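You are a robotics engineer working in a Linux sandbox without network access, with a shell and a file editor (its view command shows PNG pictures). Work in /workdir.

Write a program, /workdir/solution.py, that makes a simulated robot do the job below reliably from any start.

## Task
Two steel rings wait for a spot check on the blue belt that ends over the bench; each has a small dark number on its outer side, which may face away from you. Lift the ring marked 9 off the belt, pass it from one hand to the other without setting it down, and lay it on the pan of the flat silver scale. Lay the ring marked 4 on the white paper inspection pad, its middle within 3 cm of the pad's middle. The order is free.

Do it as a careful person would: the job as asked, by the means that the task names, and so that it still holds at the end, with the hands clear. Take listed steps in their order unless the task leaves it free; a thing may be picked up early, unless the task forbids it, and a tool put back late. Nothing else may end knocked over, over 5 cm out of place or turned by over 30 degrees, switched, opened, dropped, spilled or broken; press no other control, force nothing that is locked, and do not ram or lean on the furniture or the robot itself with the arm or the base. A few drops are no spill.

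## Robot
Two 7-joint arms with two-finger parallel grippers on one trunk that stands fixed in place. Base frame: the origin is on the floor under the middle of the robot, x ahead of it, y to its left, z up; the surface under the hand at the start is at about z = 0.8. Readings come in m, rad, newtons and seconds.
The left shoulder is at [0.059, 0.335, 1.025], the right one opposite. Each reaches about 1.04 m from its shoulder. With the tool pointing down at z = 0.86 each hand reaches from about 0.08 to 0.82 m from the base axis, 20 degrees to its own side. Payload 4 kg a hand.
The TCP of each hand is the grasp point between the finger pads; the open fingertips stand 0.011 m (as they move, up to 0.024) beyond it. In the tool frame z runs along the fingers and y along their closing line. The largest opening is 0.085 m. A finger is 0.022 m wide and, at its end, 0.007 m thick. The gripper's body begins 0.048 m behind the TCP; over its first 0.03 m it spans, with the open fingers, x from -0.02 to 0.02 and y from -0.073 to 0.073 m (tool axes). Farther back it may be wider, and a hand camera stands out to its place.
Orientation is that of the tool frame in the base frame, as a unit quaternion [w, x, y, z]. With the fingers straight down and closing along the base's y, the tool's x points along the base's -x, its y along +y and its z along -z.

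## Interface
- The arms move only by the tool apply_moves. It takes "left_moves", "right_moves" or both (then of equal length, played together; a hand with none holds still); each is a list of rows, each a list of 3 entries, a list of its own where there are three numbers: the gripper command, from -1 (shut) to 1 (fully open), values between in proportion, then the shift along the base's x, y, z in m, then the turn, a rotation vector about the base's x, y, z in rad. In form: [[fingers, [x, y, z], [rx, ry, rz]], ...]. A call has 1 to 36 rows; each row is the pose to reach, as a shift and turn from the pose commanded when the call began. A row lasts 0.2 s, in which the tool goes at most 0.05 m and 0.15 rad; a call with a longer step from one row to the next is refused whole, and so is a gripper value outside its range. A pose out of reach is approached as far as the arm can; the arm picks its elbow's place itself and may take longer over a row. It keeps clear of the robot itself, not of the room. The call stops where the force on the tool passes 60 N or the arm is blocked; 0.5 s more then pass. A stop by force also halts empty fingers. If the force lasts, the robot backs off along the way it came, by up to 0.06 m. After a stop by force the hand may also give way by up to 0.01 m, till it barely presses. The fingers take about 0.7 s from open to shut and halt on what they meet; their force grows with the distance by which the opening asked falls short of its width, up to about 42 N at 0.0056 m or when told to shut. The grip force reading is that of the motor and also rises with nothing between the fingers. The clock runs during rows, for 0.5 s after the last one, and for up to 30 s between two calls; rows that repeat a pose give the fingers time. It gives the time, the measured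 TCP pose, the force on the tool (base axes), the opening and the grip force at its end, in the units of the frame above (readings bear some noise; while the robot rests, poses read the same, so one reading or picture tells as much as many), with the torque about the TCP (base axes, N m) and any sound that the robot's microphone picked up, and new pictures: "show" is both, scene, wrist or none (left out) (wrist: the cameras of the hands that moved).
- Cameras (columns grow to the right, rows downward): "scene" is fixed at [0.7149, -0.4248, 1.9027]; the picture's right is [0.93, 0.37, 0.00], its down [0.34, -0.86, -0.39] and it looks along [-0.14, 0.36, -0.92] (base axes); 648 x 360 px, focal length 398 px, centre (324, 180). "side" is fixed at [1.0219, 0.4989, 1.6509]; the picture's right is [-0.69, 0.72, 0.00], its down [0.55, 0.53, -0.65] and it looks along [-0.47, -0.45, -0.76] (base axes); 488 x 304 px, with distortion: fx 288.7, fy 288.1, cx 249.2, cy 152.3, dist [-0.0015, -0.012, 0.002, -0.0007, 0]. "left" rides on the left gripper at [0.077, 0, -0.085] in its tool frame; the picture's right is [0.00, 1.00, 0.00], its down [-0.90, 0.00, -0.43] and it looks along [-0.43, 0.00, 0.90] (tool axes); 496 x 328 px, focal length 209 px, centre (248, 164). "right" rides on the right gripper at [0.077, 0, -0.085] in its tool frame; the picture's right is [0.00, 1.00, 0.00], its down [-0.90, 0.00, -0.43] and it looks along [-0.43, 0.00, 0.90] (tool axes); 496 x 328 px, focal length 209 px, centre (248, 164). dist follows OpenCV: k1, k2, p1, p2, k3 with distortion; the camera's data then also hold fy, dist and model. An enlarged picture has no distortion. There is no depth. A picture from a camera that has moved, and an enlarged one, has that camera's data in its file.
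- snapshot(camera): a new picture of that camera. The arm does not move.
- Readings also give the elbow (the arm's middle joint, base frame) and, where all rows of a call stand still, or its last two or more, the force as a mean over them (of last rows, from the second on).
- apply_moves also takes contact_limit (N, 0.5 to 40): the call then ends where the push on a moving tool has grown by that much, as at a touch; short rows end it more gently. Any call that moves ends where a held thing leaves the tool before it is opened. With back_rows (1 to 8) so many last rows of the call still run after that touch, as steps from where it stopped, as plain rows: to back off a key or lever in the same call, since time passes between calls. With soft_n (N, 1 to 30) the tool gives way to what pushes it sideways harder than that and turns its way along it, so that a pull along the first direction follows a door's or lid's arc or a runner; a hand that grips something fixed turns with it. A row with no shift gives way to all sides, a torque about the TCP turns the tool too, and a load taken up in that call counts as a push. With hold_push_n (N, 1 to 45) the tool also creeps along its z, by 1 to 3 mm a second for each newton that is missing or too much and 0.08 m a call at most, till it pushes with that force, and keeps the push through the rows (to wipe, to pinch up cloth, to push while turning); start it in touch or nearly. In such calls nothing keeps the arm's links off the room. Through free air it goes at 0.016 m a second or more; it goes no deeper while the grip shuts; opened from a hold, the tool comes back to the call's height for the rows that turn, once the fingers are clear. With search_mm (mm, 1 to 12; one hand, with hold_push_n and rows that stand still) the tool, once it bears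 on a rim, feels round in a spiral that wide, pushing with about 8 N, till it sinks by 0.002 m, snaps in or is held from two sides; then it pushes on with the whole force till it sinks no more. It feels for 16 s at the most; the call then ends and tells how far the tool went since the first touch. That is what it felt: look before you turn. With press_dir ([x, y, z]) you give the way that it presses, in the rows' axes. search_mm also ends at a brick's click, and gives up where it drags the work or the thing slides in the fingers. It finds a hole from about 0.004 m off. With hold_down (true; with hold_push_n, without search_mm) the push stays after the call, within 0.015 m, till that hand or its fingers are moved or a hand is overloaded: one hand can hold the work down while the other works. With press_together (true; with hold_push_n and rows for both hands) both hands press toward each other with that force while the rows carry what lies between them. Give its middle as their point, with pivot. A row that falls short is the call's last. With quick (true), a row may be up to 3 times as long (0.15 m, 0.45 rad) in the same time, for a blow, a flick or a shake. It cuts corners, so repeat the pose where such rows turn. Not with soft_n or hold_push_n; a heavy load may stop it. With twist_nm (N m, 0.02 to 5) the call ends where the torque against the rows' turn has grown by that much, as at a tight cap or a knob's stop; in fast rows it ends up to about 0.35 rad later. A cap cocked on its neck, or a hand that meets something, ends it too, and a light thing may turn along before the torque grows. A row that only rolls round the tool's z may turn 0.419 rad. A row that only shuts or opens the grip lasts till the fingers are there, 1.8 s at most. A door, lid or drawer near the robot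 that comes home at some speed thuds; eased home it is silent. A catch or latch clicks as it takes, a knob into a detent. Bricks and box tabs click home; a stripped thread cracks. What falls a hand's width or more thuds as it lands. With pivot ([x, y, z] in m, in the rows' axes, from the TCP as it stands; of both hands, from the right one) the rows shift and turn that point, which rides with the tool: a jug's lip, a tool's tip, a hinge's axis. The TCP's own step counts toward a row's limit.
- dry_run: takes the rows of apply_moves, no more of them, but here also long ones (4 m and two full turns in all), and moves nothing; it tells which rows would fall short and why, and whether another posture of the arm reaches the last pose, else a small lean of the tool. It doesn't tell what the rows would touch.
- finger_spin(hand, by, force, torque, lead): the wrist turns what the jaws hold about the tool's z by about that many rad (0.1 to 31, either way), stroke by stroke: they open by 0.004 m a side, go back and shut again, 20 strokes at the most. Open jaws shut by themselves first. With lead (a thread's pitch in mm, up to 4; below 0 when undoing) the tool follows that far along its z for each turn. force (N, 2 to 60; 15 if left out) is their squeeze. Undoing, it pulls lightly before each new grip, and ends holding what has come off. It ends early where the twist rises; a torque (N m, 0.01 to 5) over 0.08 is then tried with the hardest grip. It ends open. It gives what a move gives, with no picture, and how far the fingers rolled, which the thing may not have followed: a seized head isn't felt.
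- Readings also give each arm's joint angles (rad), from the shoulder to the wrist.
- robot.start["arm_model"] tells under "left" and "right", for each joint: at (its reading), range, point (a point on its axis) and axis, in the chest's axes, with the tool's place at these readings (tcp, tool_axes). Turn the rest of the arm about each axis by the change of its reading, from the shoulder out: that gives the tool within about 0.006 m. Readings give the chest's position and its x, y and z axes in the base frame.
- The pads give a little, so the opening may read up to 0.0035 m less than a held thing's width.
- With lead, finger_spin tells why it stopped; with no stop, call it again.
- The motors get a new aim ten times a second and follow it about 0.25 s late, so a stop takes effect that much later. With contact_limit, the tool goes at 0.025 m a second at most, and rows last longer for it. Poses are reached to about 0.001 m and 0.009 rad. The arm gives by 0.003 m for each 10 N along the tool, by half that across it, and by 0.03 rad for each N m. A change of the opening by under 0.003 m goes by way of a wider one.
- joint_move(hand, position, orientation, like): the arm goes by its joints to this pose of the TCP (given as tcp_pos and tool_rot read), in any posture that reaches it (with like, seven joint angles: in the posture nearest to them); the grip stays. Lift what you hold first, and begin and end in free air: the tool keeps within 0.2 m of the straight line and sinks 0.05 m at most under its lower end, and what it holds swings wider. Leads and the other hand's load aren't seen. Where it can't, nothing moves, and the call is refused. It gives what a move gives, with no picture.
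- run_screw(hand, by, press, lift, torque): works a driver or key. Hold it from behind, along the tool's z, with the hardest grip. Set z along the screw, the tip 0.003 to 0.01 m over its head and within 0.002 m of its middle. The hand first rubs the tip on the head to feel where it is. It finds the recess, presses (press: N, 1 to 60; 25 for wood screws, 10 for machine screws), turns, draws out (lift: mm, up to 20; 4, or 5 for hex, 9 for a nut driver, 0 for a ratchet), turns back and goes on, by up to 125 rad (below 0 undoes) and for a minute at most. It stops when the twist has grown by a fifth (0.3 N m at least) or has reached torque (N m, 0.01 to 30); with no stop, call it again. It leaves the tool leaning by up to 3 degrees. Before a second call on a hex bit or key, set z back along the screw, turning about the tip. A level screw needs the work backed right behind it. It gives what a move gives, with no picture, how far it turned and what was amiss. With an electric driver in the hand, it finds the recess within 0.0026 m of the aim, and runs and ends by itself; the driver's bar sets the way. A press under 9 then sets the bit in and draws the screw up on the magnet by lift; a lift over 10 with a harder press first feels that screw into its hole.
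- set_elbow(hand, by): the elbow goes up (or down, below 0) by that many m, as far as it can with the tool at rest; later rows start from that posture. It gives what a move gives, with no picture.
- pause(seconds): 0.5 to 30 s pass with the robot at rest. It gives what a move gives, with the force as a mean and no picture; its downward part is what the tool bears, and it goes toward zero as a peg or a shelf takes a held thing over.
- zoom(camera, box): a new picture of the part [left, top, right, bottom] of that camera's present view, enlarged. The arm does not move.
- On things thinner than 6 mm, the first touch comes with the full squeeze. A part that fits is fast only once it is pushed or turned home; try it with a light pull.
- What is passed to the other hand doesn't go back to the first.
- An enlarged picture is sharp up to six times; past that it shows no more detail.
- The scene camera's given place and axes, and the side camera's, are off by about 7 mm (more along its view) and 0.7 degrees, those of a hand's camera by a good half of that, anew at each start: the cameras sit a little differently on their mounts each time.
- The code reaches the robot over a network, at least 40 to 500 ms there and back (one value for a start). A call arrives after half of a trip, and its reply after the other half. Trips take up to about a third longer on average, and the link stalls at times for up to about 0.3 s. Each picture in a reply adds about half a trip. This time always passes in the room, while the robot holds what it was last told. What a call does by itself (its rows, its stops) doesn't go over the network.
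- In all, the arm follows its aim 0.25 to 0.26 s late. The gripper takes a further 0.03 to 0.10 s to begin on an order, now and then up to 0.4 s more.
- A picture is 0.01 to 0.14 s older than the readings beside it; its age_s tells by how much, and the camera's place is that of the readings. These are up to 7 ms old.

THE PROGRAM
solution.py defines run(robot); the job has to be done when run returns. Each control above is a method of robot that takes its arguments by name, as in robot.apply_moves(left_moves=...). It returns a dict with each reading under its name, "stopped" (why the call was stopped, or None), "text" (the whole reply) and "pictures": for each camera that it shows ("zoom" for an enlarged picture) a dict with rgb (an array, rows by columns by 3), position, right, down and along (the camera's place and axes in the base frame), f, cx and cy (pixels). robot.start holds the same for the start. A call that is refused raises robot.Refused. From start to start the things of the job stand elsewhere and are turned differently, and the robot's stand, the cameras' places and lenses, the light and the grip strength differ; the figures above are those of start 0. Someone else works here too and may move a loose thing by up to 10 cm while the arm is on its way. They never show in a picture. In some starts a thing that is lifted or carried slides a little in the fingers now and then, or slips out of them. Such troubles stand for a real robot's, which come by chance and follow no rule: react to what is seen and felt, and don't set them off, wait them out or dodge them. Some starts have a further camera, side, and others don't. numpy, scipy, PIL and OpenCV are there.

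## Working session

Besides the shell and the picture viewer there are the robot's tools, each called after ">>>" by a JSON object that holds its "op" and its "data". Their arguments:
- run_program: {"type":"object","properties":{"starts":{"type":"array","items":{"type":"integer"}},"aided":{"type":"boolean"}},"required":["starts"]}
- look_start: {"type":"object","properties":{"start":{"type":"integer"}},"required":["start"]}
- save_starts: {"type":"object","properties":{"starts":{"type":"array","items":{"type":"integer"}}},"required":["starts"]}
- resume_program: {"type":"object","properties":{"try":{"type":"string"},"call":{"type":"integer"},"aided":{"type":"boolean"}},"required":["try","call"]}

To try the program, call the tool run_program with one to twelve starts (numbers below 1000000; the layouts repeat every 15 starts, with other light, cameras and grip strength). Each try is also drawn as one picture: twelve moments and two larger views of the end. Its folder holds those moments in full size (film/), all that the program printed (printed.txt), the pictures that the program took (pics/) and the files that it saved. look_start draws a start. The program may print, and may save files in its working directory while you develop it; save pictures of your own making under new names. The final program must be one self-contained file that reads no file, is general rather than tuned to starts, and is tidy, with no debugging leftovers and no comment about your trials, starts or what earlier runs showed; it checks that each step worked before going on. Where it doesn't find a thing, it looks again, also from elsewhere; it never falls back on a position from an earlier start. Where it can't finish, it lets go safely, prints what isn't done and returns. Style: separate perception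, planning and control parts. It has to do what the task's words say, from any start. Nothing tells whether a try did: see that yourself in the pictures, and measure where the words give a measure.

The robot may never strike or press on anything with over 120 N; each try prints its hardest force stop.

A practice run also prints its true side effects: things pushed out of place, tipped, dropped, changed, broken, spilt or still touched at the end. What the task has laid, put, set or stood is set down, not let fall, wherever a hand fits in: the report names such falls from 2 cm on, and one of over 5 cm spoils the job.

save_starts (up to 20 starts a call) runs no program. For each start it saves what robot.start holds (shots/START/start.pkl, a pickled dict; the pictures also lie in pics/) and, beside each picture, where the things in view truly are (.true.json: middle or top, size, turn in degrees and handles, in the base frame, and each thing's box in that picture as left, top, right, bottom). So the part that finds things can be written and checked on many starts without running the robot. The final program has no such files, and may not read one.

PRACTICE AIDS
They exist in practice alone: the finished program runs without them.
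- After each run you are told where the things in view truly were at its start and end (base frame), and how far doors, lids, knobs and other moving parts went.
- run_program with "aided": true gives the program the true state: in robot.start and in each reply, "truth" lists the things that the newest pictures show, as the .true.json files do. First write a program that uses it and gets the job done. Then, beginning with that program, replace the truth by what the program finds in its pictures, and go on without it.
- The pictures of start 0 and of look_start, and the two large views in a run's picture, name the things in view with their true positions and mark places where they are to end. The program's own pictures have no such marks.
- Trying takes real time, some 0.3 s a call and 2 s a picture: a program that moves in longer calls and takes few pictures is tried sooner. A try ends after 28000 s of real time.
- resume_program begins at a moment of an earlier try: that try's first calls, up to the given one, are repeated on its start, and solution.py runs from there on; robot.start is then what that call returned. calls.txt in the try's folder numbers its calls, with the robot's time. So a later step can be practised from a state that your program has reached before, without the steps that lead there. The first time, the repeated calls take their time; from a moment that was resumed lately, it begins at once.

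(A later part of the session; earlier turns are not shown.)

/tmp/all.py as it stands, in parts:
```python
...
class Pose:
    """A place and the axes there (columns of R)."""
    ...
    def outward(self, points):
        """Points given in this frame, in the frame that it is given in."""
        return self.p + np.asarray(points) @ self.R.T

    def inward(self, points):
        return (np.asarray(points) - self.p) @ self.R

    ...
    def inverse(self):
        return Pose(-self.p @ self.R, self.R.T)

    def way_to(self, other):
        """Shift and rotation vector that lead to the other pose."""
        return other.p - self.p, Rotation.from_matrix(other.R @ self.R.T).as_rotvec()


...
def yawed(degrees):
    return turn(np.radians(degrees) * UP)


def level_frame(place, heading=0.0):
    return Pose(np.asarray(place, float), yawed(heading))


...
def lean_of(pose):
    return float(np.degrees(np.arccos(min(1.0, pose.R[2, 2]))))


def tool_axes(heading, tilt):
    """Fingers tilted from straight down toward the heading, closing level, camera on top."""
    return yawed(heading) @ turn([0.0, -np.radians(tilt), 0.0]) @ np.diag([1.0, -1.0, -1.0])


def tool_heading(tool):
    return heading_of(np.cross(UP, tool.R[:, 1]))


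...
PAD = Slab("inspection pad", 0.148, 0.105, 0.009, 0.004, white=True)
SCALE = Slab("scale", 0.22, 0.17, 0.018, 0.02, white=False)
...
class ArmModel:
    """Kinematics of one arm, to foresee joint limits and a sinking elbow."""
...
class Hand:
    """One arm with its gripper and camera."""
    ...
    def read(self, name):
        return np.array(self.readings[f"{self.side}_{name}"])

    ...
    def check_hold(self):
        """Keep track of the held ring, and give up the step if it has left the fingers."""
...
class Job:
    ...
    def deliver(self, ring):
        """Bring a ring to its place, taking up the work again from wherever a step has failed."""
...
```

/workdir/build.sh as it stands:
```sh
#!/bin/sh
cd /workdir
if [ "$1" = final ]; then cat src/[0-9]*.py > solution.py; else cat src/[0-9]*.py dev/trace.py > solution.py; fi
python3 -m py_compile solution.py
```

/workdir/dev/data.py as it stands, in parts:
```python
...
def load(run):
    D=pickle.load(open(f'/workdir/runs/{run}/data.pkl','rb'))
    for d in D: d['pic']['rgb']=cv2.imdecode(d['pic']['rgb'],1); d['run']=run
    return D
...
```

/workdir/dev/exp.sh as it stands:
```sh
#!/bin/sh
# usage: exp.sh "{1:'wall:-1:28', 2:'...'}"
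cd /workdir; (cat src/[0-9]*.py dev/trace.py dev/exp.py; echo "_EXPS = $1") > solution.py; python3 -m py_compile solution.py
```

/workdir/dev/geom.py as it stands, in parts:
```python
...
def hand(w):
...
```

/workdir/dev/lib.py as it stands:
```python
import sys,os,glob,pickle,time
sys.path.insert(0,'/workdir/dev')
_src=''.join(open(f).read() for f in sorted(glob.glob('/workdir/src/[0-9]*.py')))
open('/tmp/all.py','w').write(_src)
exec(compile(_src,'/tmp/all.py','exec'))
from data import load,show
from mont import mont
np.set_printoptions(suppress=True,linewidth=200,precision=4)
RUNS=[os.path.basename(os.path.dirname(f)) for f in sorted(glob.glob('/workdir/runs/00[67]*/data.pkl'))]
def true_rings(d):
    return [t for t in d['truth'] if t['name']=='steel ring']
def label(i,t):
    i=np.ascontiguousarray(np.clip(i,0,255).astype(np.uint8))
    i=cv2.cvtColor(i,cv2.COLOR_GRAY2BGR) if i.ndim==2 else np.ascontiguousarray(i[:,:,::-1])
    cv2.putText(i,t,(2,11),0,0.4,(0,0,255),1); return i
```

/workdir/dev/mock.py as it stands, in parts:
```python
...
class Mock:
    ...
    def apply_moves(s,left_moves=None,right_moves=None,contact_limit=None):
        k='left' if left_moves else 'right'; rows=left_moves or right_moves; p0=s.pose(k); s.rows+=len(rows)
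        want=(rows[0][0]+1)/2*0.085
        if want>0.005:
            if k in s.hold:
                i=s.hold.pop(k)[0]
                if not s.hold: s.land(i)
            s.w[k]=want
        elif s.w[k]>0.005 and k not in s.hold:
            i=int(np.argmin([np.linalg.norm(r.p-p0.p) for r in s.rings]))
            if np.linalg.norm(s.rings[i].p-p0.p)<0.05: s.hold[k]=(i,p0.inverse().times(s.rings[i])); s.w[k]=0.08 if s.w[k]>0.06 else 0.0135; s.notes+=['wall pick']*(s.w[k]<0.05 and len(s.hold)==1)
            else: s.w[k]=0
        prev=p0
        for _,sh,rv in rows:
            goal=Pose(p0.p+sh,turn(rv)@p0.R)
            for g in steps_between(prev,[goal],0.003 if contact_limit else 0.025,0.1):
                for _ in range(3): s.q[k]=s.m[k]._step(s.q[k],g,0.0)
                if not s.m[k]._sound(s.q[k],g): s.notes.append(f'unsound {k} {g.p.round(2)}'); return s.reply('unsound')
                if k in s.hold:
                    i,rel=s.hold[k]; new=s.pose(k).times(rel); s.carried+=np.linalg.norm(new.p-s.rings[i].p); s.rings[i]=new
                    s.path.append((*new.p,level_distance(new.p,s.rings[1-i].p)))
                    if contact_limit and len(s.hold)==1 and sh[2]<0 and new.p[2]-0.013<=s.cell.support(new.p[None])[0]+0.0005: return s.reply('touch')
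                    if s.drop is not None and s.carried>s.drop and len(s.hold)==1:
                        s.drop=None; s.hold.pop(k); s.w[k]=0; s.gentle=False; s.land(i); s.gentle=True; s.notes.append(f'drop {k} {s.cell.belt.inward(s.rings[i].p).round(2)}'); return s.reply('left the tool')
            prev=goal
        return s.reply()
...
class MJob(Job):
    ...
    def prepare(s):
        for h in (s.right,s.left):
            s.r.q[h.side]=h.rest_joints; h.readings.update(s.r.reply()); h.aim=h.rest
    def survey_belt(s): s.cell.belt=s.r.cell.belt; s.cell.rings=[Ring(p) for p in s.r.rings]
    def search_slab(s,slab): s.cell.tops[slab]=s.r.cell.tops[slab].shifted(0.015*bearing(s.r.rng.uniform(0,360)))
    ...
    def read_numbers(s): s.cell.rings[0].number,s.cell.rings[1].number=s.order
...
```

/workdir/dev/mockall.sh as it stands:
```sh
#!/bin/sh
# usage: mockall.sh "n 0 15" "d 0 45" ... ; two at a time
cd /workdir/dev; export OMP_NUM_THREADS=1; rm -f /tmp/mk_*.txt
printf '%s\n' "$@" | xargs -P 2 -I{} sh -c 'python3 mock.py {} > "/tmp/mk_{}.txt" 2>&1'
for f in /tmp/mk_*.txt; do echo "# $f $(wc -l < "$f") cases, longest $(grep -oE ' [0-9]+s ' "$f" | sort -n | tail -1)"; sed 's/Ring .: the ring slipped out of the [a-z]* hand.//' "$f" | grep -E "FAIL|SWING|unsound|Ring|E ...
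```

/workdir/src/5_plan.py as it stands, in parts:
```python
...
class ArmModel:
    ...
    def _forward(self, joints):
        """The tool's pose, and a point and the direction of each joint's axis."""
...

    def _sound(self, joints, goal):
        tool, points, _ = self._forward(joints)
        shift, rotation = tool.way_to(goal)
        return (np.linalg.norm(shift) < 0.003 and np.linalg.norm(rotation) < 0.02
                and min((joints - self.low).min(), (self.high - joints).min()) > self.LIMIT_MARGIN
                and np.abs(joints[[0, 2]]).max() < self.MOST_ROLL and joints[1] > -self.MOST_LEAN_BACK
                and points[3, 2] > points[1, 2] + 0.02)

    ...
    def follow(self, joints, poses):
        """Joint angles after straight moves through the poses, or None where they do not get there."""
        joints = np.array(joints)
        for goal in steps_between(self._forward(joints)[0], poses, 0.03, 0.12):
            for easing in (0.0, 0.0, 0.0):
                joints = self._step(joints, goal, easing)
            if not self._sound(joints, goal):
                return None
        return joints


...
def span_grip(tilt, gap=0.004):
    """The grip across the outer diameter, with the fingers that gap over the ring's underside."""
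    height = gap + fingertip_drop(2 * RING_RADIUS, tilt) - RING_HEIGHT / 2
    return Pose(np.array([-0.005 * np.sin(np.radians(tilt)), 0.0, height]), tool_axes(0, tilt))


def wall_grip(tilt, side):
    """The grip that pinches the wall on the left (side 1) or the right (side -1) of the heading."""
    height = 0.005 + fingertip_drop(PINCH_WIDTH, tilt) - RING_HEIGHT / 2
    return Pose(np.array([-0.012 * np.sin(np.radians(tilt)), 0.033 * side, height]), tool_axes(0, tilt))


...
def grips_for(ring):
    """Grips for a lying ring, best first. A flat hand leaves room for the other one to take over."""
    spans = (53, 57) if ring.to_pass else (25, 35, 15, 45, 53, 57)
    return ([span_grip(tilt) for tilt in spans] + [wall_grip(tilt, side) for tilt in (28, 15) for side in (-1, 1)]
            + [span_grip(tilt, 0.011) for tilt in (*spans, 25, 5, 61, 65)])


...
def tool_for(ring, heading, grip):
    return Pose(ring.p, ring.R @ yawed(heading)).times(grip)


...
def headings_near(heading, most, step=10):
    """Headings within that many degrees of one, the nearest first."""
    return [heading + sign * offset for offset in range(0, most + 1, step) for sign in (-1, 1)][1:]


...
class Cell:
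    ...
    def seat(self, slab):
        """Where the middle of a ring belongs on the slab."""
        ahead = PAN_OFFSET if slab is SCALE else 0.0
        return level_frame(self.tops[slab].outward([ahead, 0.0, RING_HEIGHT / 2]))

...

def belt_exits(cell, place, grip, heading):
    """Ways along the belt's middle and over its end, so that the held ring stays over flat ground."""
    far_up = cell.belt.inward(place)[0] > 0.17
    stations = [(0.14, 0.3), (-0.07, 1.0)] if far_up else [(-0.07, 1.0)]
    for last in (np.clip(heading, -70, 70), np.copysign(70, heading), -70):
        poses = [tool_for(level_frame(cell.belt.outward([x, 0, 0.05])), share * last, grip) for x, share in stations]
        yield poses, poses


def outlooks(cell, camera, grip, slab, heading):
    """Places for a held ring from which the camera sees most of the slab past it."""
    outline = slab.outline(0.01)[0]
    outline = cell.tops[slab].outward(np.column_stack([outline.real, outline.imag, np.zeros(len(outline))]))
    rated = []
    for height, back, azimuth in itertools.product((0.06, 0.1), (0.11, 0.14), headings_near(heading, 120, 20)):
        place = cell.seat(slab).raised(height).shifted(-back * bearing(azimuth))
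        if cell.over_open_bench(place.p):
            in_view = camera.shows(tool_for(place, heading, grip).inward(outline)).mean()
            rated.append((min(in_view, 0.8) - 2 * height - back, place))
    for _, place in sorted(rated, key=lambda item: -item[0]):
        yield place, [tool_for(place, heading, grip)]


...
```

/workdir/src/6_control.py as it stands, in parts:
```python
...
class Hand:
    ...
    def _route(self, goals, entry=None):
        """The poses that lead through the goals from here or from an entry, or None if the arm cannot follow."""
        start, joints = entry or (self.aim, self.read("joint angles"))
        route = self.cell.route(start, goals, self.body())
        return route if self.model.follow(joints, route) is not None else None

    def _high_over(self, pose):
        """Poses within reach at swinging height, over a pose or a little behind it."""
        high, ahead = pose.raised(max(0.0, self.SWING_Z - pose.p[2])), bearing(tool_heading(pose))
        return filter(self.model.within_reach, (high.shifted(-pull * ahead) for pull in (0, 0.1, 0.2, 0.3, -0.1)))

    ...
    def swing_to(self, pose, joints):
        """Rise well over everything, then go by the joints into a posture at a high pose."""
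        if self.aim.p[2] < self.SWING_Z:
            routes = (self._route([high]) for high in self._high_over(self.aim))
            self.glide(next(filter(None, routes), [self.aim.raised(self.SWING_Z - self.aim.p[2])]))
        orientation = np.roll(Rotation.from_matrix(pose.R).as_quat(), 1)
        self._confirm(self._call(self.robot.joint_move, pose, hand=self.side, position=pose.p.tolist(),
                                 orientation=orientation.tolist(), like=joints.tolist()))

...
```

```bash
cd /workdir && python3 - <<'E'
p='src/5_plan.py'; s=open(p).read()
old='''    spans = (53, 57) if ring.to_pass else (25, 35, 15, 45, 53, 57)
    return ([span_grip(tilt) for tilt in spans] + [wall_grip(tilt, side) for tilt in (28, 15) for side in (-1, 1)]
'''
new='''    spans, pinches = ((53, 57), (40, 34, 28, 15)) if ring.to_pass else ((25, 35, 15, 45, 53, 57), (28, 15))
    return ([span_grip(tilt) for tilt in spans] + [wall_grip(tilt, side) for tilt in pinches for side in (-1, 1)]
'''
assert old in s; open(p,'w').write(s.replace(old,new))
E
cd dev && cat > near_end.py <<'E'
from mock import *
import mock
def case(n,x,y,sag):
    r=Mock(n,np.random.default_rng(0)); 
    r.rings=[r.cell.seat(PAD),level_frame(r.cell.belt.outward([x,y,0.013]))]
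    j=MJob(r); j.order=(4,9); log=[]
    cg=j.choose_grip
    def g(h,ring):
        o=cg(h,ring); log.append(f"{'span' if abs(o[1].p[1])<.01 else 'wall%+d'%np.sign(o[1].p[1])}{180-lean_of(o[1]):.0f}z{o[1].p[2]*1000:.0f}h{o[0]:.0f}{'' if o[2] else '!'}"); return o
    j.choose_grip=g
    lb=j.leave_belt; todo=[True]
    def leave(hand,heading):
        lb(hand,heading)
        if todo[0] and abs(hand.grip.p[1])>.01 and hand.side=='left':
            todo[0]=False
            side=np.sign(hand.grip.p[1]); t=180-lean_of(hand.grip)-sag
            hand.grip=Pose(hand.grip.p+[0.001,0,0.0035*sag/9],tool_axes(0,t)); r.hold['left']=(r.hold['left'][0],hand.grip.inverse()); hand.check_hold()
    j.leave_belt=leave
    out=io.StringIO()
    with contextlib.redirect_stdout(out):
        j.prepare(); j.survey_belt(); j.search_slab(PAD); j.search_slab(SCALE); j.read_numbers(); j.deliver(j.cell.rings[1])
    print(n,x,y,'OK' if 9 in j.done else 'FAIL',log,[k for k in r.notes if k!='wall pick'],out.getvalue().replace('\n',' ')[:200],flush=True)
for n in map(int,sys.argv[1:]):
    for x in (0.035,0.05,0.065,0.085,0.1):
        for y in (-0.015,0.003,0.018):
            case(n,x,y,9)
E
export OMP_NUM_THREADS=1; (timeout 550 python3 near_end.py 3 13 > /tmp/ne1.txt 2>&1 &  sleep 3; timeout 550 python3 near_end.py 8 14 > /tmp/ne2.txt 2>&1; wait); cat /tmp/ne1.txt /tmp/ne2.txt
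```

```text
3 0.035 -0.015 OK ['wall+140z17h0'] [] 
3 0.035 0.003 OK ['wall-140z17h0'] [] 
3 0.035 0.018 OK ['wall-140z17h0'] [] 
3 0.05 -0.015 OK ['span53z7h-40'] [] 
3 0.05 0.003 OK ['span53z7h-40'] [] 
3 0.05 0.018 OK ['span53z7h-40'] [] 
3 0.065 -0.015 OK ['span53z7h-40'] [] 
3 0.065 0.003 OK ['span53z7h-40'] [] 
3 0.065 0.018 OK ['span53z7h-40'] [] 
3 0.085 -0.015 OK ['span53z7h-30'] ['swing left'] 
3 0.085 0.003 OK ['span53z7h-10'] [] 
3 0.085 0.018 OK ['span53z7h-10'] [] 
3 0.1 -0.015 OK ['span53z7h0'] ['swing left'] 
3 0.1 0.003 OK ['span53z7h0'] ['swing left'] 
3 0.1 0.018 OK ['span53z7h0'] ['swing left'] 
13 0.035 -0.015 OK ['wall+140z17h0'] [] 
13 0.035 0.003 OK ['wall-140z17h0'] [] 
13 0.035 0.018 OK ['wall-140z17h0'] [] 
13 0.05 -0.015 OK ['span53z7h-40'] ['swing left'] 
13 0.05 0.003 OK ['span53z7h-40'] ['swing left'] 
13 0.05 0.018 OK ['span53z7h-40'] ['swing left'] 
13 0.065 -0.015 OK ['span53z7h-40'] ['swing left'] 
13 0.065 0.003 OK ['span53z7h-30'] ['swing left'] 
13 0.065 0.018 OK ['span53z7h-30'] ['swing left'] 
13 0.085 -0.015 OK ['span53z7h-30'] [] 
13 0.085 0.003 OK ['span53z7h-10'] [] 
13 0.085 0.018 OK ['span53z7h-10'] [] 
13 0.1 -0.015 OK ['span53z7h0'] ['swing left'] 
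13 0.1 0.003 OK ['span53z7h0'] ['swing left'] 
13 0.1 0.018 OK ['span53z7h0'] [] 
8 0.035 -0.015 OK ['wall-140z17h40'] ['swing left'] 
8 0.035 0.003 OK ['span53z7h0'] ['swing left'] 
8 0.035 0.018 OK ['wall-140z17h0'] [] 
8 0.05 -0.015 OK ['span53z7h-40'] [] 
8 0.05 0.003 OK ['span53z7h-40'] [] 
8 0.05 0.018 OK ['span53z7h-40'] [] 
8 0.065 -0.015 FAIL ['span53z7h-40'] ['unsound left [0.63 0.28 0.99]', 'unsound left [0.63 0.28 1.01]', 'unsound left [0.63 0.28 1.03]', 'unsound left [0.63 0.28 1.05]', 'unsound left [0.63 0.28 1.06]', 'unsound left [0.63 0.28 1.08]', 'unsound left [0.63 0.28 1.09]', 'unsound left [0.63 0.28 1.11]', 'unsound left [0.63 0.28 1.13]', 'unsound left [0.63 0.28 1.13]', 'unsound left [0.63 0.28 1.13]', 'unsound left [0.63 0.28 1.13]', 'unsound left [0.63 0.28 1.13]', 'unsound left [0.63 0.28 1.13]', 'unsound left [0.63 0.28 1.13]', 'unsound left [0.63 0.28 1.13]', 'unsound left [0.63 0.28 1.14]'] Ring 9: the left hand did not arrive: unsound. Ring 9: the left hand did not arrive: unsound. Ring 9: the left hand did not arrive: unsound. Ring 9: the left hand did not arrive: unsound. Ring 9: the 
8 0.065 0.003 OK ['span53z7h-30'] [] 
8 0.065 0.018 OK ['span53z7h-30'] [] 
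8 0.085 -0.015 OK ['span53z7h10'] ['swing left'] 
8 0.085 0.003 OK ['span53z7h-10'] [] 
8 0.085 0.018 OK ['span53z7h-10'] [] 
8 0.1 -0.015 OK ['span53z7h0'] ['swing left'] 
8 0.1 0.003 OK ['span53z7h0'] ['swing left'] 
8 0.1 0.018 OK ['span53z7h0'] ['swing left'] 
14 0.035 -0.015 OK ['wall+140z17h0'] ['swing left'] 
14 0.035 0.003 OK ['wall-140z17h0'] ['swing left'] 
14 0.035 0.018 OK ['wall-140z17h0'] [] 
14 0.05 -0.015 OK ['span53z7h-40'] ['swing left'] 
14 0.05 0.003 OK ['span53z7h-40'] [] 
14 0.05 0.018 OK ['span53z7h-40'] [] 
14 0.065 -0.015 OK ['span53z7h-40'] ['swing left'] 
14 0.065 0.003 OK ['span53z7h-30'] [] 
14 0.065 0.018 OK ['span53z7h-40'] [] 
14 0.085 -0.015 OK ['span53z7h-30'] [] 
14 0.085 0.003 OK ['span53z7h-10'] ['swing left'] 
14 0.085 0.018 OK ['span53z7h-10'] ['swing left'] 
14 0.1 -0.015 OK ['span53z7h-30'] [] 
14 0.1 0.003 OK ['span53z7h-10'] ['swing left'] 
14 0.1 0.018 OK ['span53z7h0'] ['SWING WITH RING'] 
```

```bash
cd /workdir/dev && sed -i 's/^for n in map(int,sys.argv\[1:\]):/for n in map(int,sys.argv[1:] if __name__=="__main__" else []):/' near_end.py && cat > dbg.py <<'E'
from near_end import *
c0=Hand._call; cnt=[0]
def call(s,control,goal,**k):
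    r=c0(s,control,goal,**k); cnt[0]+=1
    if cnt[0]<22: print(s.side,control.__name__,goal.p.round(3),f'h{tool_heading(goal):.0f} t{180-lean_of(goal):.0f}',s.read('joint angles').round(2),round(s.read('elbow')[2],2),r,file=sys.stderr)
    return r
Hand._call=call
case(8,0.065,-0.015,9)
m=ArmModel(pickle.load(open('/workdir/shots/8/start.pkl','rb')),'left'); print(m.low,m.high)
E
python3 dbg.py 2>&1 | cut -c1-250
```

```text
left apply_moves [0.64 0.3  1.24] h0 t36 [ 0.1   0.21  0.03  1.18  0.04  1.12 -0.07] 1.44 None
left apply_moves [0.634 0.278 0.932] h-40 t53 [-0.84  0.76 -0.86  1.97 -1.35  0.2   2.3 ] 1.33 None
left apply_moves [0.634 0.278 0.932] h-40 t53 [-0.84  0.76 -0.86  1.97 -1.35  0.2   2.3 ] 1.33 None
left apply_moves [0.634 0.278 0.9  ] h-40 t53 [-0.98  1.05 -1.18  1.99 -1.35 -0.14  2.48] 1.24 None
left apply_moves [0.634 0.278 0.9  ] h-40 t53 [-0.98  1.05 -1.18  1.99 -1.35 -0.14  2.48] 1.24 None
left apply_moves [0.629 0.282 0.935] h-40 t53 [-1.03  1.03 -1.29  1.97 -1.76 -0.22  2.86] 1.25 None
left set_elbow [0.629 0.282 0.935] h-40 t53 [-1.02  0.99 -1.25  1.97 -1.83 -0.18  2.92] 1.26 None
left apply_moves [0.629 0.282 1.13 ] h-40 t53 [-1.09  1.02 -1.49  1.91 -1.99 -0.4   3.04] 1.25 unsound
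left set_elbow [0.629 0.282 0.994] h-40 t53 [-1.08  1.01 -1.47  1.91 -2.01 -0.39  3.05] 1.26 None
left apply_moves [0.629 0.282 1.13 ] h-40 t53 [-1.09  1.01 -1.53  1.89 -2.04 -0.45  3.05] 1.25 unsound
left set_elbow [0.629 0.282 1.011] h-40 t53 [-1.09  1.01 -1.53  1.89 -2.04 -0.45  3.05] 1.25 None
left apply_moves [0.629 0.282 1.13 ] h-40 t53 [-1.1   1.01 -1.59  1.86 -2.07 -0.51  3.05] 1.25 unsound
left set_elbow [0.629 0.282 1.031] h-39 t53 [-1.1   1.01 -1.59  1.86 -2.08 -0.51  3.05] 1.26 None
left apply_moves [0.629 0.282 1.13 ] h-39 t53 [-1.11  1.   -1.63  1.84 -2.1  -0.56  3.05] 1.26 unsound
left set_elbow [0.629 0.282 1.047] h-39 t53 [-1.11  1.   -1.63  1.84 -2.1  -0.55  3.05] 1.26 None
left apply_moves [0.629 0.282 1.13 ] h-39 t53 [-1.11  1.   -1.67  1.81 -2.12 -0.59  3.05] 1.26 unsound
left set_elbow [0.629 0.282 1.061] h-38 t53 [-1.11  1.   -1.66  1.81 -2.13 -0.59  3.05] 1.26 None
left apply_moves [0.629 0.282 1.13 ] h-38 t53 [-1.11  0.99 -1.7   1.78 -2.15 -0.64  3.05] 1.26 unsound
left set_elbow [0.629 0.282 1.078] h-38 t53 [-1.11  0.99 -1.7   1.78 -2.16 -0.64  3.05] 1.26 None
left apply_moves [0.629 0.282 1.13 ] h-38 t53 [-1.11  0.98 -1.73  1.76 -2.17 -0.67  3.05] 1.26 unsound
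left set_elbow [0.629 0.282 1.091] h-37 t53 [-1.11  0.98 -1.73  1.76 -2.18 -0.67  3.05] 1.27 None
8 0.065 -0.015 FAIL ['span53z7h-40'] ['unsound left [0.63 0.28 0.99]', 'unsound left [0.63 0.28 1.01]', 'unsound left [0.63 0.28 1.03]', 'unsound left [0.63 0.28 1.05]', 'unsound left [0.63 0.28 1.06]', 'unsound left [0.63 0.28 1.08]', 'unsound left 
[-3.0543 -2.1991 -3.0543  0.0349 -3.0543 -2.042  -3.0543] [3.0543 2.1991 3.0543 2.5307 3.0543 2.042  3.0543]
```

```bash
cd /workdir && python3 - <<'E'
def sub(path, old, new):
    s=open(path).read()
    assert s.count(old)==1,(path,old,s.count(old))
    open(path,'w').write(s.replace(old,new))
p='src/5_plan.py'
sub(p,'''    def _sound(self, joints, goal):
        tool, points, _ = self._forward(joints)
        shift, rotation = tool.way_to(goal)
        return (np.linalg.norm(shift) < 0.003 and np.linalg.norm(rotation) < 0.02
                and min((joints - self.low).min(), (self.high - joints).min()) > self.LIMIT_MARGIN
''','''    def _leeway(self, joints):
        return np.minimum(joints - self.low, self.high - joints)

    def _sound(self, joints, goal, margins=LIMIT_MARGIN):
        tool, points, _ = self._forward(joints)
        shift, rotation = tool.way_to(goal)
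        return (np.linalg.norm(shift) < 0.003 and np.linalg.norm(rotation) < 0.02
                and np.all(self._leeway(joints) > margins)
''')
sub(p,'''        joints = np.array(joints)
        for goal in steps_between''','''        joints = np.array(joints)
        margins = np.clip(self._leeway(joints) - 0.03, 0.02, self.LIMIT_MARGIN)
        for goal in steps_between''')
sub(p,'''            if not self._sound(joints, goal):
                return None''','''            if not self._sound(joints, goal, margins):
                return None''')
c='src/6_control.py'
sub(c,'''            routes = (self._route([high]) for high in self._high_over(self.aim))
''','''            turned = (Pose(self.aim.p, yawed(angle) @ self.aim.R) for angle in headings_near(0, 90, 30))
            routes = (self._route([high]) for start in turned for high in self._high_over(start))
''')
sub('dev/mock.py',"s.m[k]._sound(s.q[k],g)","s.m[k]._sound(s.q[k],g,0.015)")
E
cd dev && python3 dbg.py 2>&1 | cut -c1-250
```

```text
left apply_moves [0.64 0.3  1.24] h0 t36 [ 0.1   0.21  0.03  1.18  0.04  1.12 -0.07] 1.44 None
left apply_moves [0.634 0.278 0.932] h-40 t53 [-0.84  0.76 -0.86  1.97 -1.35  0.2   2.3 ] 1.33 None
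left apply_moves [0.634 0.278 0.932] h-40 t53 [-0.84  0.76 -0.86  1.97 -1.35  0.2   2.3 ] 1.33 None
left apply_moves [0.634 0.278 0.9  ] h-40 t53 [-0.98  1.05 -1.18  1.99 -1.35 -0.14  2.48] 1.24 None
left apply_moves [0.634 0.278 0.9  ] h-40 t53 [-0.98  1.05 -1.18  1.99 -1.35 -0.14  2.48] 1.24 None
left apply_moves [0.629 0.282 0.935] h-40 t53 [-1.03  1.03 -1.29  1.97 -1.76 -0.22  2.86] 1.25 None
left set_elbow [0.629 0.282 0.935] h-40 t53 [-1.02  0.99 -1.25  1.97 -1.83 -0.18  2.92] 1.26 None
left apply_moves [0.629 0.282 1.13 ] h-10 t53 [-1.04  0.34 -1.36  1.87 -2.19 -0.37  2.42] 1.42 None
left joint_move [0.64 0.3  1.24] h0 t36 [ 0.1   0.21  0.03  1.18  0.04  1.12 -0.07] 1.44 None
left apply_moves [0.501 0.294 0.937] h-70 t53 [-0.61  0.57 -0.15  1.96 -1.    1.07  2.42] 1.38 None
left apply_moves [ 0.501 -0.036  0.865] h-80 t53 [-0.03  0.81 -0.48  1.95 -1.57  0.48  2.61] 1.32 None
right apply_moves [ 0.42 -0.37  1.14] h70 t28 [-1.05  0.15 -0.63  1.55 -0.4   1.52  1.68] 1.44 None
right apply_moves [ 0.493 -0.101  0.964] h50 t28 [-0.15  0.33 -0.61  1.95 -0.06  0.48  0.53] 1.42 None
right apply_moves [ 0.506 -0.087  0.929] h50 t28 [-0.05  0.42 -0.54  1.96 -0.    0.38  0.47] 1.41 None
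right apply_moves [ 0.514 -0.077  0.904] h50 t28 [ 0.01  0.48 -0.49  1.96  0.03  0.31  0.44] 1.4 None
right apply_moves [ 0.514 -0.077  0.904] h50 t28 [ 0.01  0.48 -0.49  1.96  0.03  0.31  0.44] 1.4 None
right apply_moves [ 0.524 -0.066  0.876] h50 t28 [ 0.08  0.55 -0.44  1.95  0.05  0.24  0.42] 1.38 None
right apply_moves [ 0.524 -0.066  0.876] h50 t28 [ 0.08  0.55 -0.44  1.95  0.05  0.24  0.42] 1.38 None
left apply_moves [ 0.501 -0.036  0.865] h-80 t53 [-0.03  0.81 -0.48  1.95 -1.57  0.48  2.61] 1.32 None
left apply_moves [0.494 0.007 0.898] h-80 t53 [-0.12  0.7  -0.45  2.   -1.41  0.57  2.48] 1.35 None
left apply_moves [0.485 0.054 0.975] h-80 t53 [-0.2   0.49 -0.38  1.99 -1.17  0.77  2.2 ] 1.4 None
8 0.065 -0.015 OK ['span53z7h-40'] ['SWING WITH RING'] 
[-3.0543 -2.1991 -3.0543  0.0349 -3.0543 -2.042  -3.0543] [3.0543 2.1991 3.0543 2.5307 3.0543 2.042  3.0543]
```

```bash
cd /workdir && timeout 570 dev/mockall.sh "n 0 15" "md 0 40" "o 0 15" "mdo 0 20" 2>&1 | tail -30
```

```text
# /tmp/mk_md 0 40.txt 40 cases, longest  24s 
2 2 OK  carried 2.45 rows 403 edge 0.12 zmax 1.23 apart 0.03 6s ['drop left [ 0.09 -0.    0.01]', 'SWING WITH RING']  
14 14 OK  carried 2.12 rows 420 edge 0.12 zmax 0.94 apart 0.10 7s ['drop left [ 0.04 -0.02  0.01]', 'wall pick', 'swing left']  
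3 18 OK  carried 2.13 rows 401 edge 0.14 zmax 0.94 apart 0.11 24s ['drop left [-0.05 -0.14 -0.07]', 'wall pick']  
5 20 OK  carried 2.36 rows 420 edge 0.10 zmax 0.93 apart 0.11 9s ['drop left [-0.08  0.01 -0.07]', 'wall pick']  
# /tmp/mk_mdo 0 20.txt 20 cases, longest  16s 
2 2 OK  carried 2.50 rows 421 edge 0.12 zmax 1.23 apart 0.20 9s ['SWING WITH RING', 'drop left [-0.08 -0.15 -0.06]', 'swing left']  
3 3 OK  carried 1.93 rows 380 edge 0.15 zmax 0.95 apart 0.21 8s ['wall pick', 'drop left [-0.06 -0.22 -0.06]']  
7 7 OK  carried 1.95 rows 380 edge 0.15 zmax 0.94 apart 0.27 7s ['drop left [-0.07 -0.03 -0.07]', 'wall pick']  
10 10 OK  carried 2.15 rows 398 edge 0.18 zmax 0.94 apart 0.28 7s ['drop left [-0.06  0.04 -0.07]', 'wall pick', 'swing left']  
13 13 OK  carried 2.30 rows 418 edge 0.18 zmax 0.94 apart 0.17 16s ['drop left [0.03 0.01 0.01]', 'wall pick']  
# /tmp/mk_n 0 15.txt 15 cases, longest  6s 
# /tmp/mk_o 0 15.txt 15 cases, longest  8s 
7 7 OK  carried 2.42 rows 341 edge 0.15 zmax 1.23 apart 0.25 5s ['SWING WITH RING'] 
11 11 OK  carried 1.89 rows 345 edge 0.12 zmax 0.94 apart 0.27 6s ['wall pick'] 
14 14 OK  carried 1.83 rows 346 edge 0.13 zmax 0.94 apart 0.30 5s ['wall pick'] 
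```

```bash
cd /workdir/dev && export OMP_NUM_THREADS=1; (timeout 560 python3 near_end.py 3 13 0 5 7 > /tmp/ne1.txt 2>&1 &  sleep 3; timeout 555 python3 near_end.py 8 14 2 9 11 > /tmp/ne2.txt 2>&1; wait); cat /tmp/ne1.txt /tmp/ne2.txt | wc -l;  cat /tmp/ne1.txt /tmp/ne2.txt | grep -E "FAIL|Ring|SWING|unsound|Error|!" | cut -c1-250
```

```text
150
0 0.035 0.003 OK ['span53z7h0'] ['SWING WITH RING'] 
7 0.1 0.018 OK ['span53z7h0'] ['SWING WITH RING'] 
8 0.065 -0.015 OK ['span53z7h-40'] ['SWING WITH RING'] 
14 0.1 0.018 OK ['span53z7h0'] ['SWING WITH RING'] 
```

```bash
cd /workdir/dev && sed -i 's/^case(8,0.065,-0.015,9)/case(int(sys.argv[1]),float(sys.argv[2]),float(sys.argv[3]),9)/; s/cnt\[0\]<22/cnt[0]<14/; /^m=ArmModel/d' dbg.py && for a in "14 0.1 0.018" "7 0.1 0.018" "0 0.035 0.003"; do python3 dbg.py $a 2>&1 | cut -c1-200; done
```

```text
left apply_moves [0.64 0.3  1.24] h0 t36 [ 0.09  0.21  0.03  1.18  0.04  1.12 -0.07] 1.44 None
left apply_moves [0.618 0.258 0.932] h0 t53 [ 0.81  0.55  0.8   2.27  0.35 -0.49 -0.67] 1.38 None
left apply_moves [0.618 0.258 0.932] h0 t53 [ 0.81  0.55  0.8   2.27  0.35 -0.49 -0.67] 1.38 None
left apply_moves [0.618 0.258 0.9  ] h0 t53 [ 0.79  0.65  0.78  2.29  0.31 -0.61 -0.68] 1.36 None
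left apply_moves [0.618 0.258 0.9  ] h0 t53 [ 0.79  0.65  0.78  2.29  0.31 -0.61 -0.68] 1.36 None
left apply_moves [0.612 0.258 0.935] h0 t53 [ 0.83  0.54  0.81  2.28  0.34 -0.49 -0.66] 1.38 None
left apply_moves [0.612 0.258 1.13 ] h0 t53 [ 1.03  0.06  0.86  1.95  0.44  0.26 -0.57] 1.44 None
left joint_move [0.64 0.3  1.24] h0 t36 [ 0.09  0.21  0.03  1.18  0.04  1.12 -0.07] 1.44 None
left apply_moves [0.451 0.244 0.937] h-70 t53 [-0.51  0.47 -0.08  2.18 -1.13  1.02  2.55] 1.4 None
left apply_moves [ 0.451 -0.036  0.865] h-80 t53 [ 0.08  0.73 -0.36  2.12 -1.83  0.58  2.83] 1.34 None
right apply_moves [ 0.42 -0.37  1.14] h70 t28 [-1.06  0.15 -0.63  1.55 -0.4   1.53  1.68] 1.44 None
right apply_moves [ 0.443 -0.101  0.964] h50 t28 [-0.23  0.24 -0.72  2.08 -0.09  0.43  0.5 ] 1.43 None
right apply_moves [ 0.456 -0.087  0.929] h50 t28 [-0.08  0.34 -0.62  2.09  0.01  0.31  0.4 ] 1.42 None
14 0.1 0.018 OK ['span53z7h0'] ['SWING WITH RING'] 
left apply_moves [0.64 0.3  1.24] h0 t36 [ 0.1   0.21  0.03  1.18  0.04  1.12 -0.07] 1.44 None
left apply_moves [0.618 0.358 0.932] h0 t53 [-0.28  0.46 -0.24  2.26 -0.03 -0.49  0.14] 1.4 None
left apply_moves [0.618 0.358 0.932] h0 t53 [-0.28  0.46 -0.24  2.26 -0.03 -0.49  0.14] 1.4 None
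left apply_moves [0.618 0.358 0.9  ] h0 t53 [-0.26  0.55 -0.22  2.29 -0.02 -0.61  0.16] 1.38 None
left apply_moves [0.618 0.358 0.9  ] h0 t53 [-0.26  0.55 -0.22  2.29 -0.02 -0.61  0.16] 1.38 None
left apply_moves [0.612 0.358 0.935] h0 t53 [-0.28  0.45 -0.24  2.28 -0.02 -0.49  0.14] 1.41 None
left apply_moves [0.612 0.358 1.13 ] h0 t53 [-0.75  0.08 -0.7   1.93 -0.06  0.23  0.13] 1.44 None
left joint_move [0.64 0.3  1.24] h0 t36 [ 0.1   0.21  0.03  1.18  0.04  1.12 -0.07] 1.44 None
left apply_moves [0.451 0.344 0.937] h-70 t53 [-0.68  0.54  0.    2.01 -0.94  1.21  2.55] 1.38 None
left apply_moves [ 0.451 -0.036  0.865] h-80 t53 [ 0.07  0.73 -0.37  2.11 -1.83  0.57  2.84] 1.34 None
right apply_moves [ 0.42 -0.37  1.14] h70 t28 [-1.06  0.15 -0.63  1.55 -0.4   1.53  1.68] 1.44 None
right apply_moves [ 0.443 -0.101  0.964] h50 t28 [-0.23  0.24 -0.72  2.08 -0.09  0.43  0.5 ] 1.43 None
right apply_moves [ 0.456 -0.087  0.929] h50 t28 [-0.08  0.34 -0.62  2.09  0.01  0.31  0.4 ] 1.42 None
7 0.1 0.018 OK ['span53z7h0'] ['SWING WITH RING'] 
left apply_moves [0.64 0.3  1.24] h0 t36 [ 0.1   0.21  0.03  1.18  0.04  1.12 -0.07] 1.44 None
left apply_moves [0.603 0.243 0.932] h0 t53 [ 1.    0.61  1.    2.3   0.47 -0.53 -0.87] 1.37 None
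left apply_moves [0.603 0.243 0.932] h0 t53 [ 1.    0.61  1.    2.3   0.47 -0.53 -0.87] 1.37 None
left apply_moves [0.603 0.243 0.9  ] h0 t53 [ 0.96  0.72  0.97  2.33  0.42 -0.64 -0.88] 1.34 None
left apply_moves [0.603 0.243 0.9  ] h0 t53 [ 0.96  0.72  0.97  2.33  0.42 -0.64 -0.88] 1.34 None
left apply_moves [0.597 0.243 0.935] h0 t53 [ 1.02  0.6   1.02  2.32  0.46 -0.52 -0.87] 1.37 None
left apply_moves [0.597 0.243 1.13 ] h0 t53 [ 1.36  0.02  1.12  1.98  0.65  0.3  -0.8 ] 1.45 None
left joint_move [0.64 0.3  1.24] h0 t36 [ 0.1   0.21  0.03  1.18  0.04  1.12 -0.07] 1.44 None
left apply_moves [0.501 0.244 0.937] h-70 t53 [-0.54  0.55 -0.2   2.03 -1.09  0.97  2.42] 1.38 None
left apply_moves [0.461 0.084 0.865] h-80 t53 [-0.27  0.73 -0.39  2.15 -1.43  0.66  2.73] 1.34 None
right apply_moves [ 0.42 -0.37  1.14] h70 t28 [-1.06  0.15 -0.63  1.55 -0.4   1.53  1.68] 1.44 None
right apply_moves [0.453 0.019 0.964] h50 t28 [ 0.27  0.37 -0.53  1.88  0.24  0.46 -0.04] 1.42 None
right apply_moves [0.466 0.033 0.929] h50 t28 [ 0.35  0.45 -0.45  1.88  0.31  0.38 -0.1 ] 1.4 None
0 0.035 0.003 OK ['span53z7h0'] ['SWING WITH RING'] 
```

```bash
cd /workdir && cp src/5_plan.py /tmp/5_plan.bak && python3 - <<'E'
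p='src/5_plan.py'; s=open(p).read()
i=s.index('def belt_exits'); j=s.index('def outlooks')
s=s[:i]+'''def belt_exits(cell, place, grip, heading):
    """Ways along the belt's middle and over its end, so that the held ring stays over flat ground."""
    start = cell.belt.inward(place)[0]
    # Stations on the way: place along the belt, height over it, and the share of the hand's turn made there.
    halfways = [[(0.14, 0.05, 0.3)] if start > 0.17 else []]
    halfways += [[(min(start, 0.14), height, share)] for height in (0.05, 0.08) for share in (0.5, 0.8)]
    for halfway, last in itertools.product(halfways, (np.clip(heading, -70, 70), np.copysign(70, heading), -70)):
        poses = [tool_for(level_frame(cell.belt.outward([x, 0, height])), share * last, grip)
                 for x, height, share in halfway + [(-0.07, 0.05, 1.0)]]
        yield poses, poses


'''+s[j:]
open(p,'w').write(s)
E
cd dev; for a in "14 0.1 0.018" "7 0.1 0.018" "0 0.035 0.003" "8 0.065 -0.015"; do python3 dbg.py $a 2>&1 | cut -c1-200 | sed -n '6,9p;$p'; done
```

```text
left apply_moves [0.612 0.258 0.935] h0 t53 [ 0.83  0.54  0.81  2.28  0.34 -0.49 -0.66] 1.38 None
left apply_moves [0.451 0.244 0.937] h-70 t53 [-0.02  0.51  0.57  2.19  1.9  -1.32 -0.47] 1.39 None
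left apply_moves [0.381 0.184 0.865] h-80 t53 [ 0.01  0.68  0.48  2.37  1.79 -1.24 -0.09] 1.35 None
right apply_moves [ 0.42 -0.37  1.14] h70 t28 [-1.06  0.15 -0.63  1.55 -0.4   1.53  1.68] 1.44 None
14 0.1 0.018 OK ['span53z7h0'] ['swing left'] 
left apply_moves [0.612 0.358 0.935] h0 t53 [-0.28  0.45 -0.24  2.28 -0.02 -0.49  0.14] 1.41 None
left apply_moves [0.451 0.344 0.937] h-70 t53 [-1.42  1.5  -1.8   1.98  0.82  1.02  0.76] 1.06 None
left set_elbow [0.451 0.344 0.937] h-70 t53 [-1.31  0.78 -0.96  1.99 -0.42  0.82  2.01] 1.33 None
left apply_moves [ 0.381 -0.036  0.865] h-80 t53 [-0.37  1.21 -1.29  2.31 -0.69 -0.44  1.91] 1.18 None
7 0.1 0.018 OK ['span53z7h0'] [] 
left apply_moves [0.597 0.243 0.935] h0 t53 [ 1.02  0.6   1.02  2.32  0.46 -0.52 -0.87] 1.37 None
left apply_moves [0.501 0.244 0.937] h-70 t53 [ 0.15  0.63  0.77  2.05  1.81 -1.46 -0.53] 1.36 None
left apply_moves [0.461 0.084 0.865] h-80 t53 [ 0.43  0.75  0.6   2.17  1.54 -1.3  -0.38] 1.33 None
right apply_moves [ 0.42 -0.37  1.14] h70 t28 [-1.06  0.15 -0.63  1.55 -0.4   1.53  1.68] 1.44 None
0 0.035 0.003 OK ['span53z7h0'] ['swing left'] 
left apply_moves [0.629 0.282 0.935] h-40 t53 [-1.03  1.03 -1.29  1.97 -1.76 -0.22  2.86] 1.25 None
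left apply_moves [0.501 0.294 0.937] h-70 t53 [-0.95  0.67 -0.65  1.95 -0.75  0.85  2.2 ] 1.36 None
left apply_moves [ 0.501 -0.036  0.865] h-80 t53 [-0.3   1.02 -0.97  1.94 -1.03  0.08  2.24] 1.25 None
right apply_moves [ 0.42 -0.37  1.14] h70 t28 [-1.05  0.15 -0.63  1.55 -0.4   1.52  1.68] 1.44 None
8 0.065 -0.015 OK ['span53z7h-40'] [] 
```

```bash
cd /workdir && timeout 400 dev/mockall.sh "n 0 15" "md 0 20" "o 0 15" 2>&1 | grep -vE "wall pick" | tail; dev/exp.sh "{7:'drop:9:l:belt:0.1:0.018:0.035:0', 14:'drop:9:l:belt:0.1:0.018:0.035:0', 3:'drop:9:l:belt:0.037:0.003:0.045:-20', 8:'drop:9:l:belt:0.065:-0.015:0.045:-20', 13:'drop:9:l:belt:0.037:-0.015:0.045:-20', 2:'wall:-1:40'}"
```

```text
# /tmp/mk_md 0 20.txt 20 cases, longest  25s 
# /tmp/mk_n 0 15.txt 15 cases, longest  6s 
# /tmp/mk_o 0 15.txt 15 cases, longest  8s 
```

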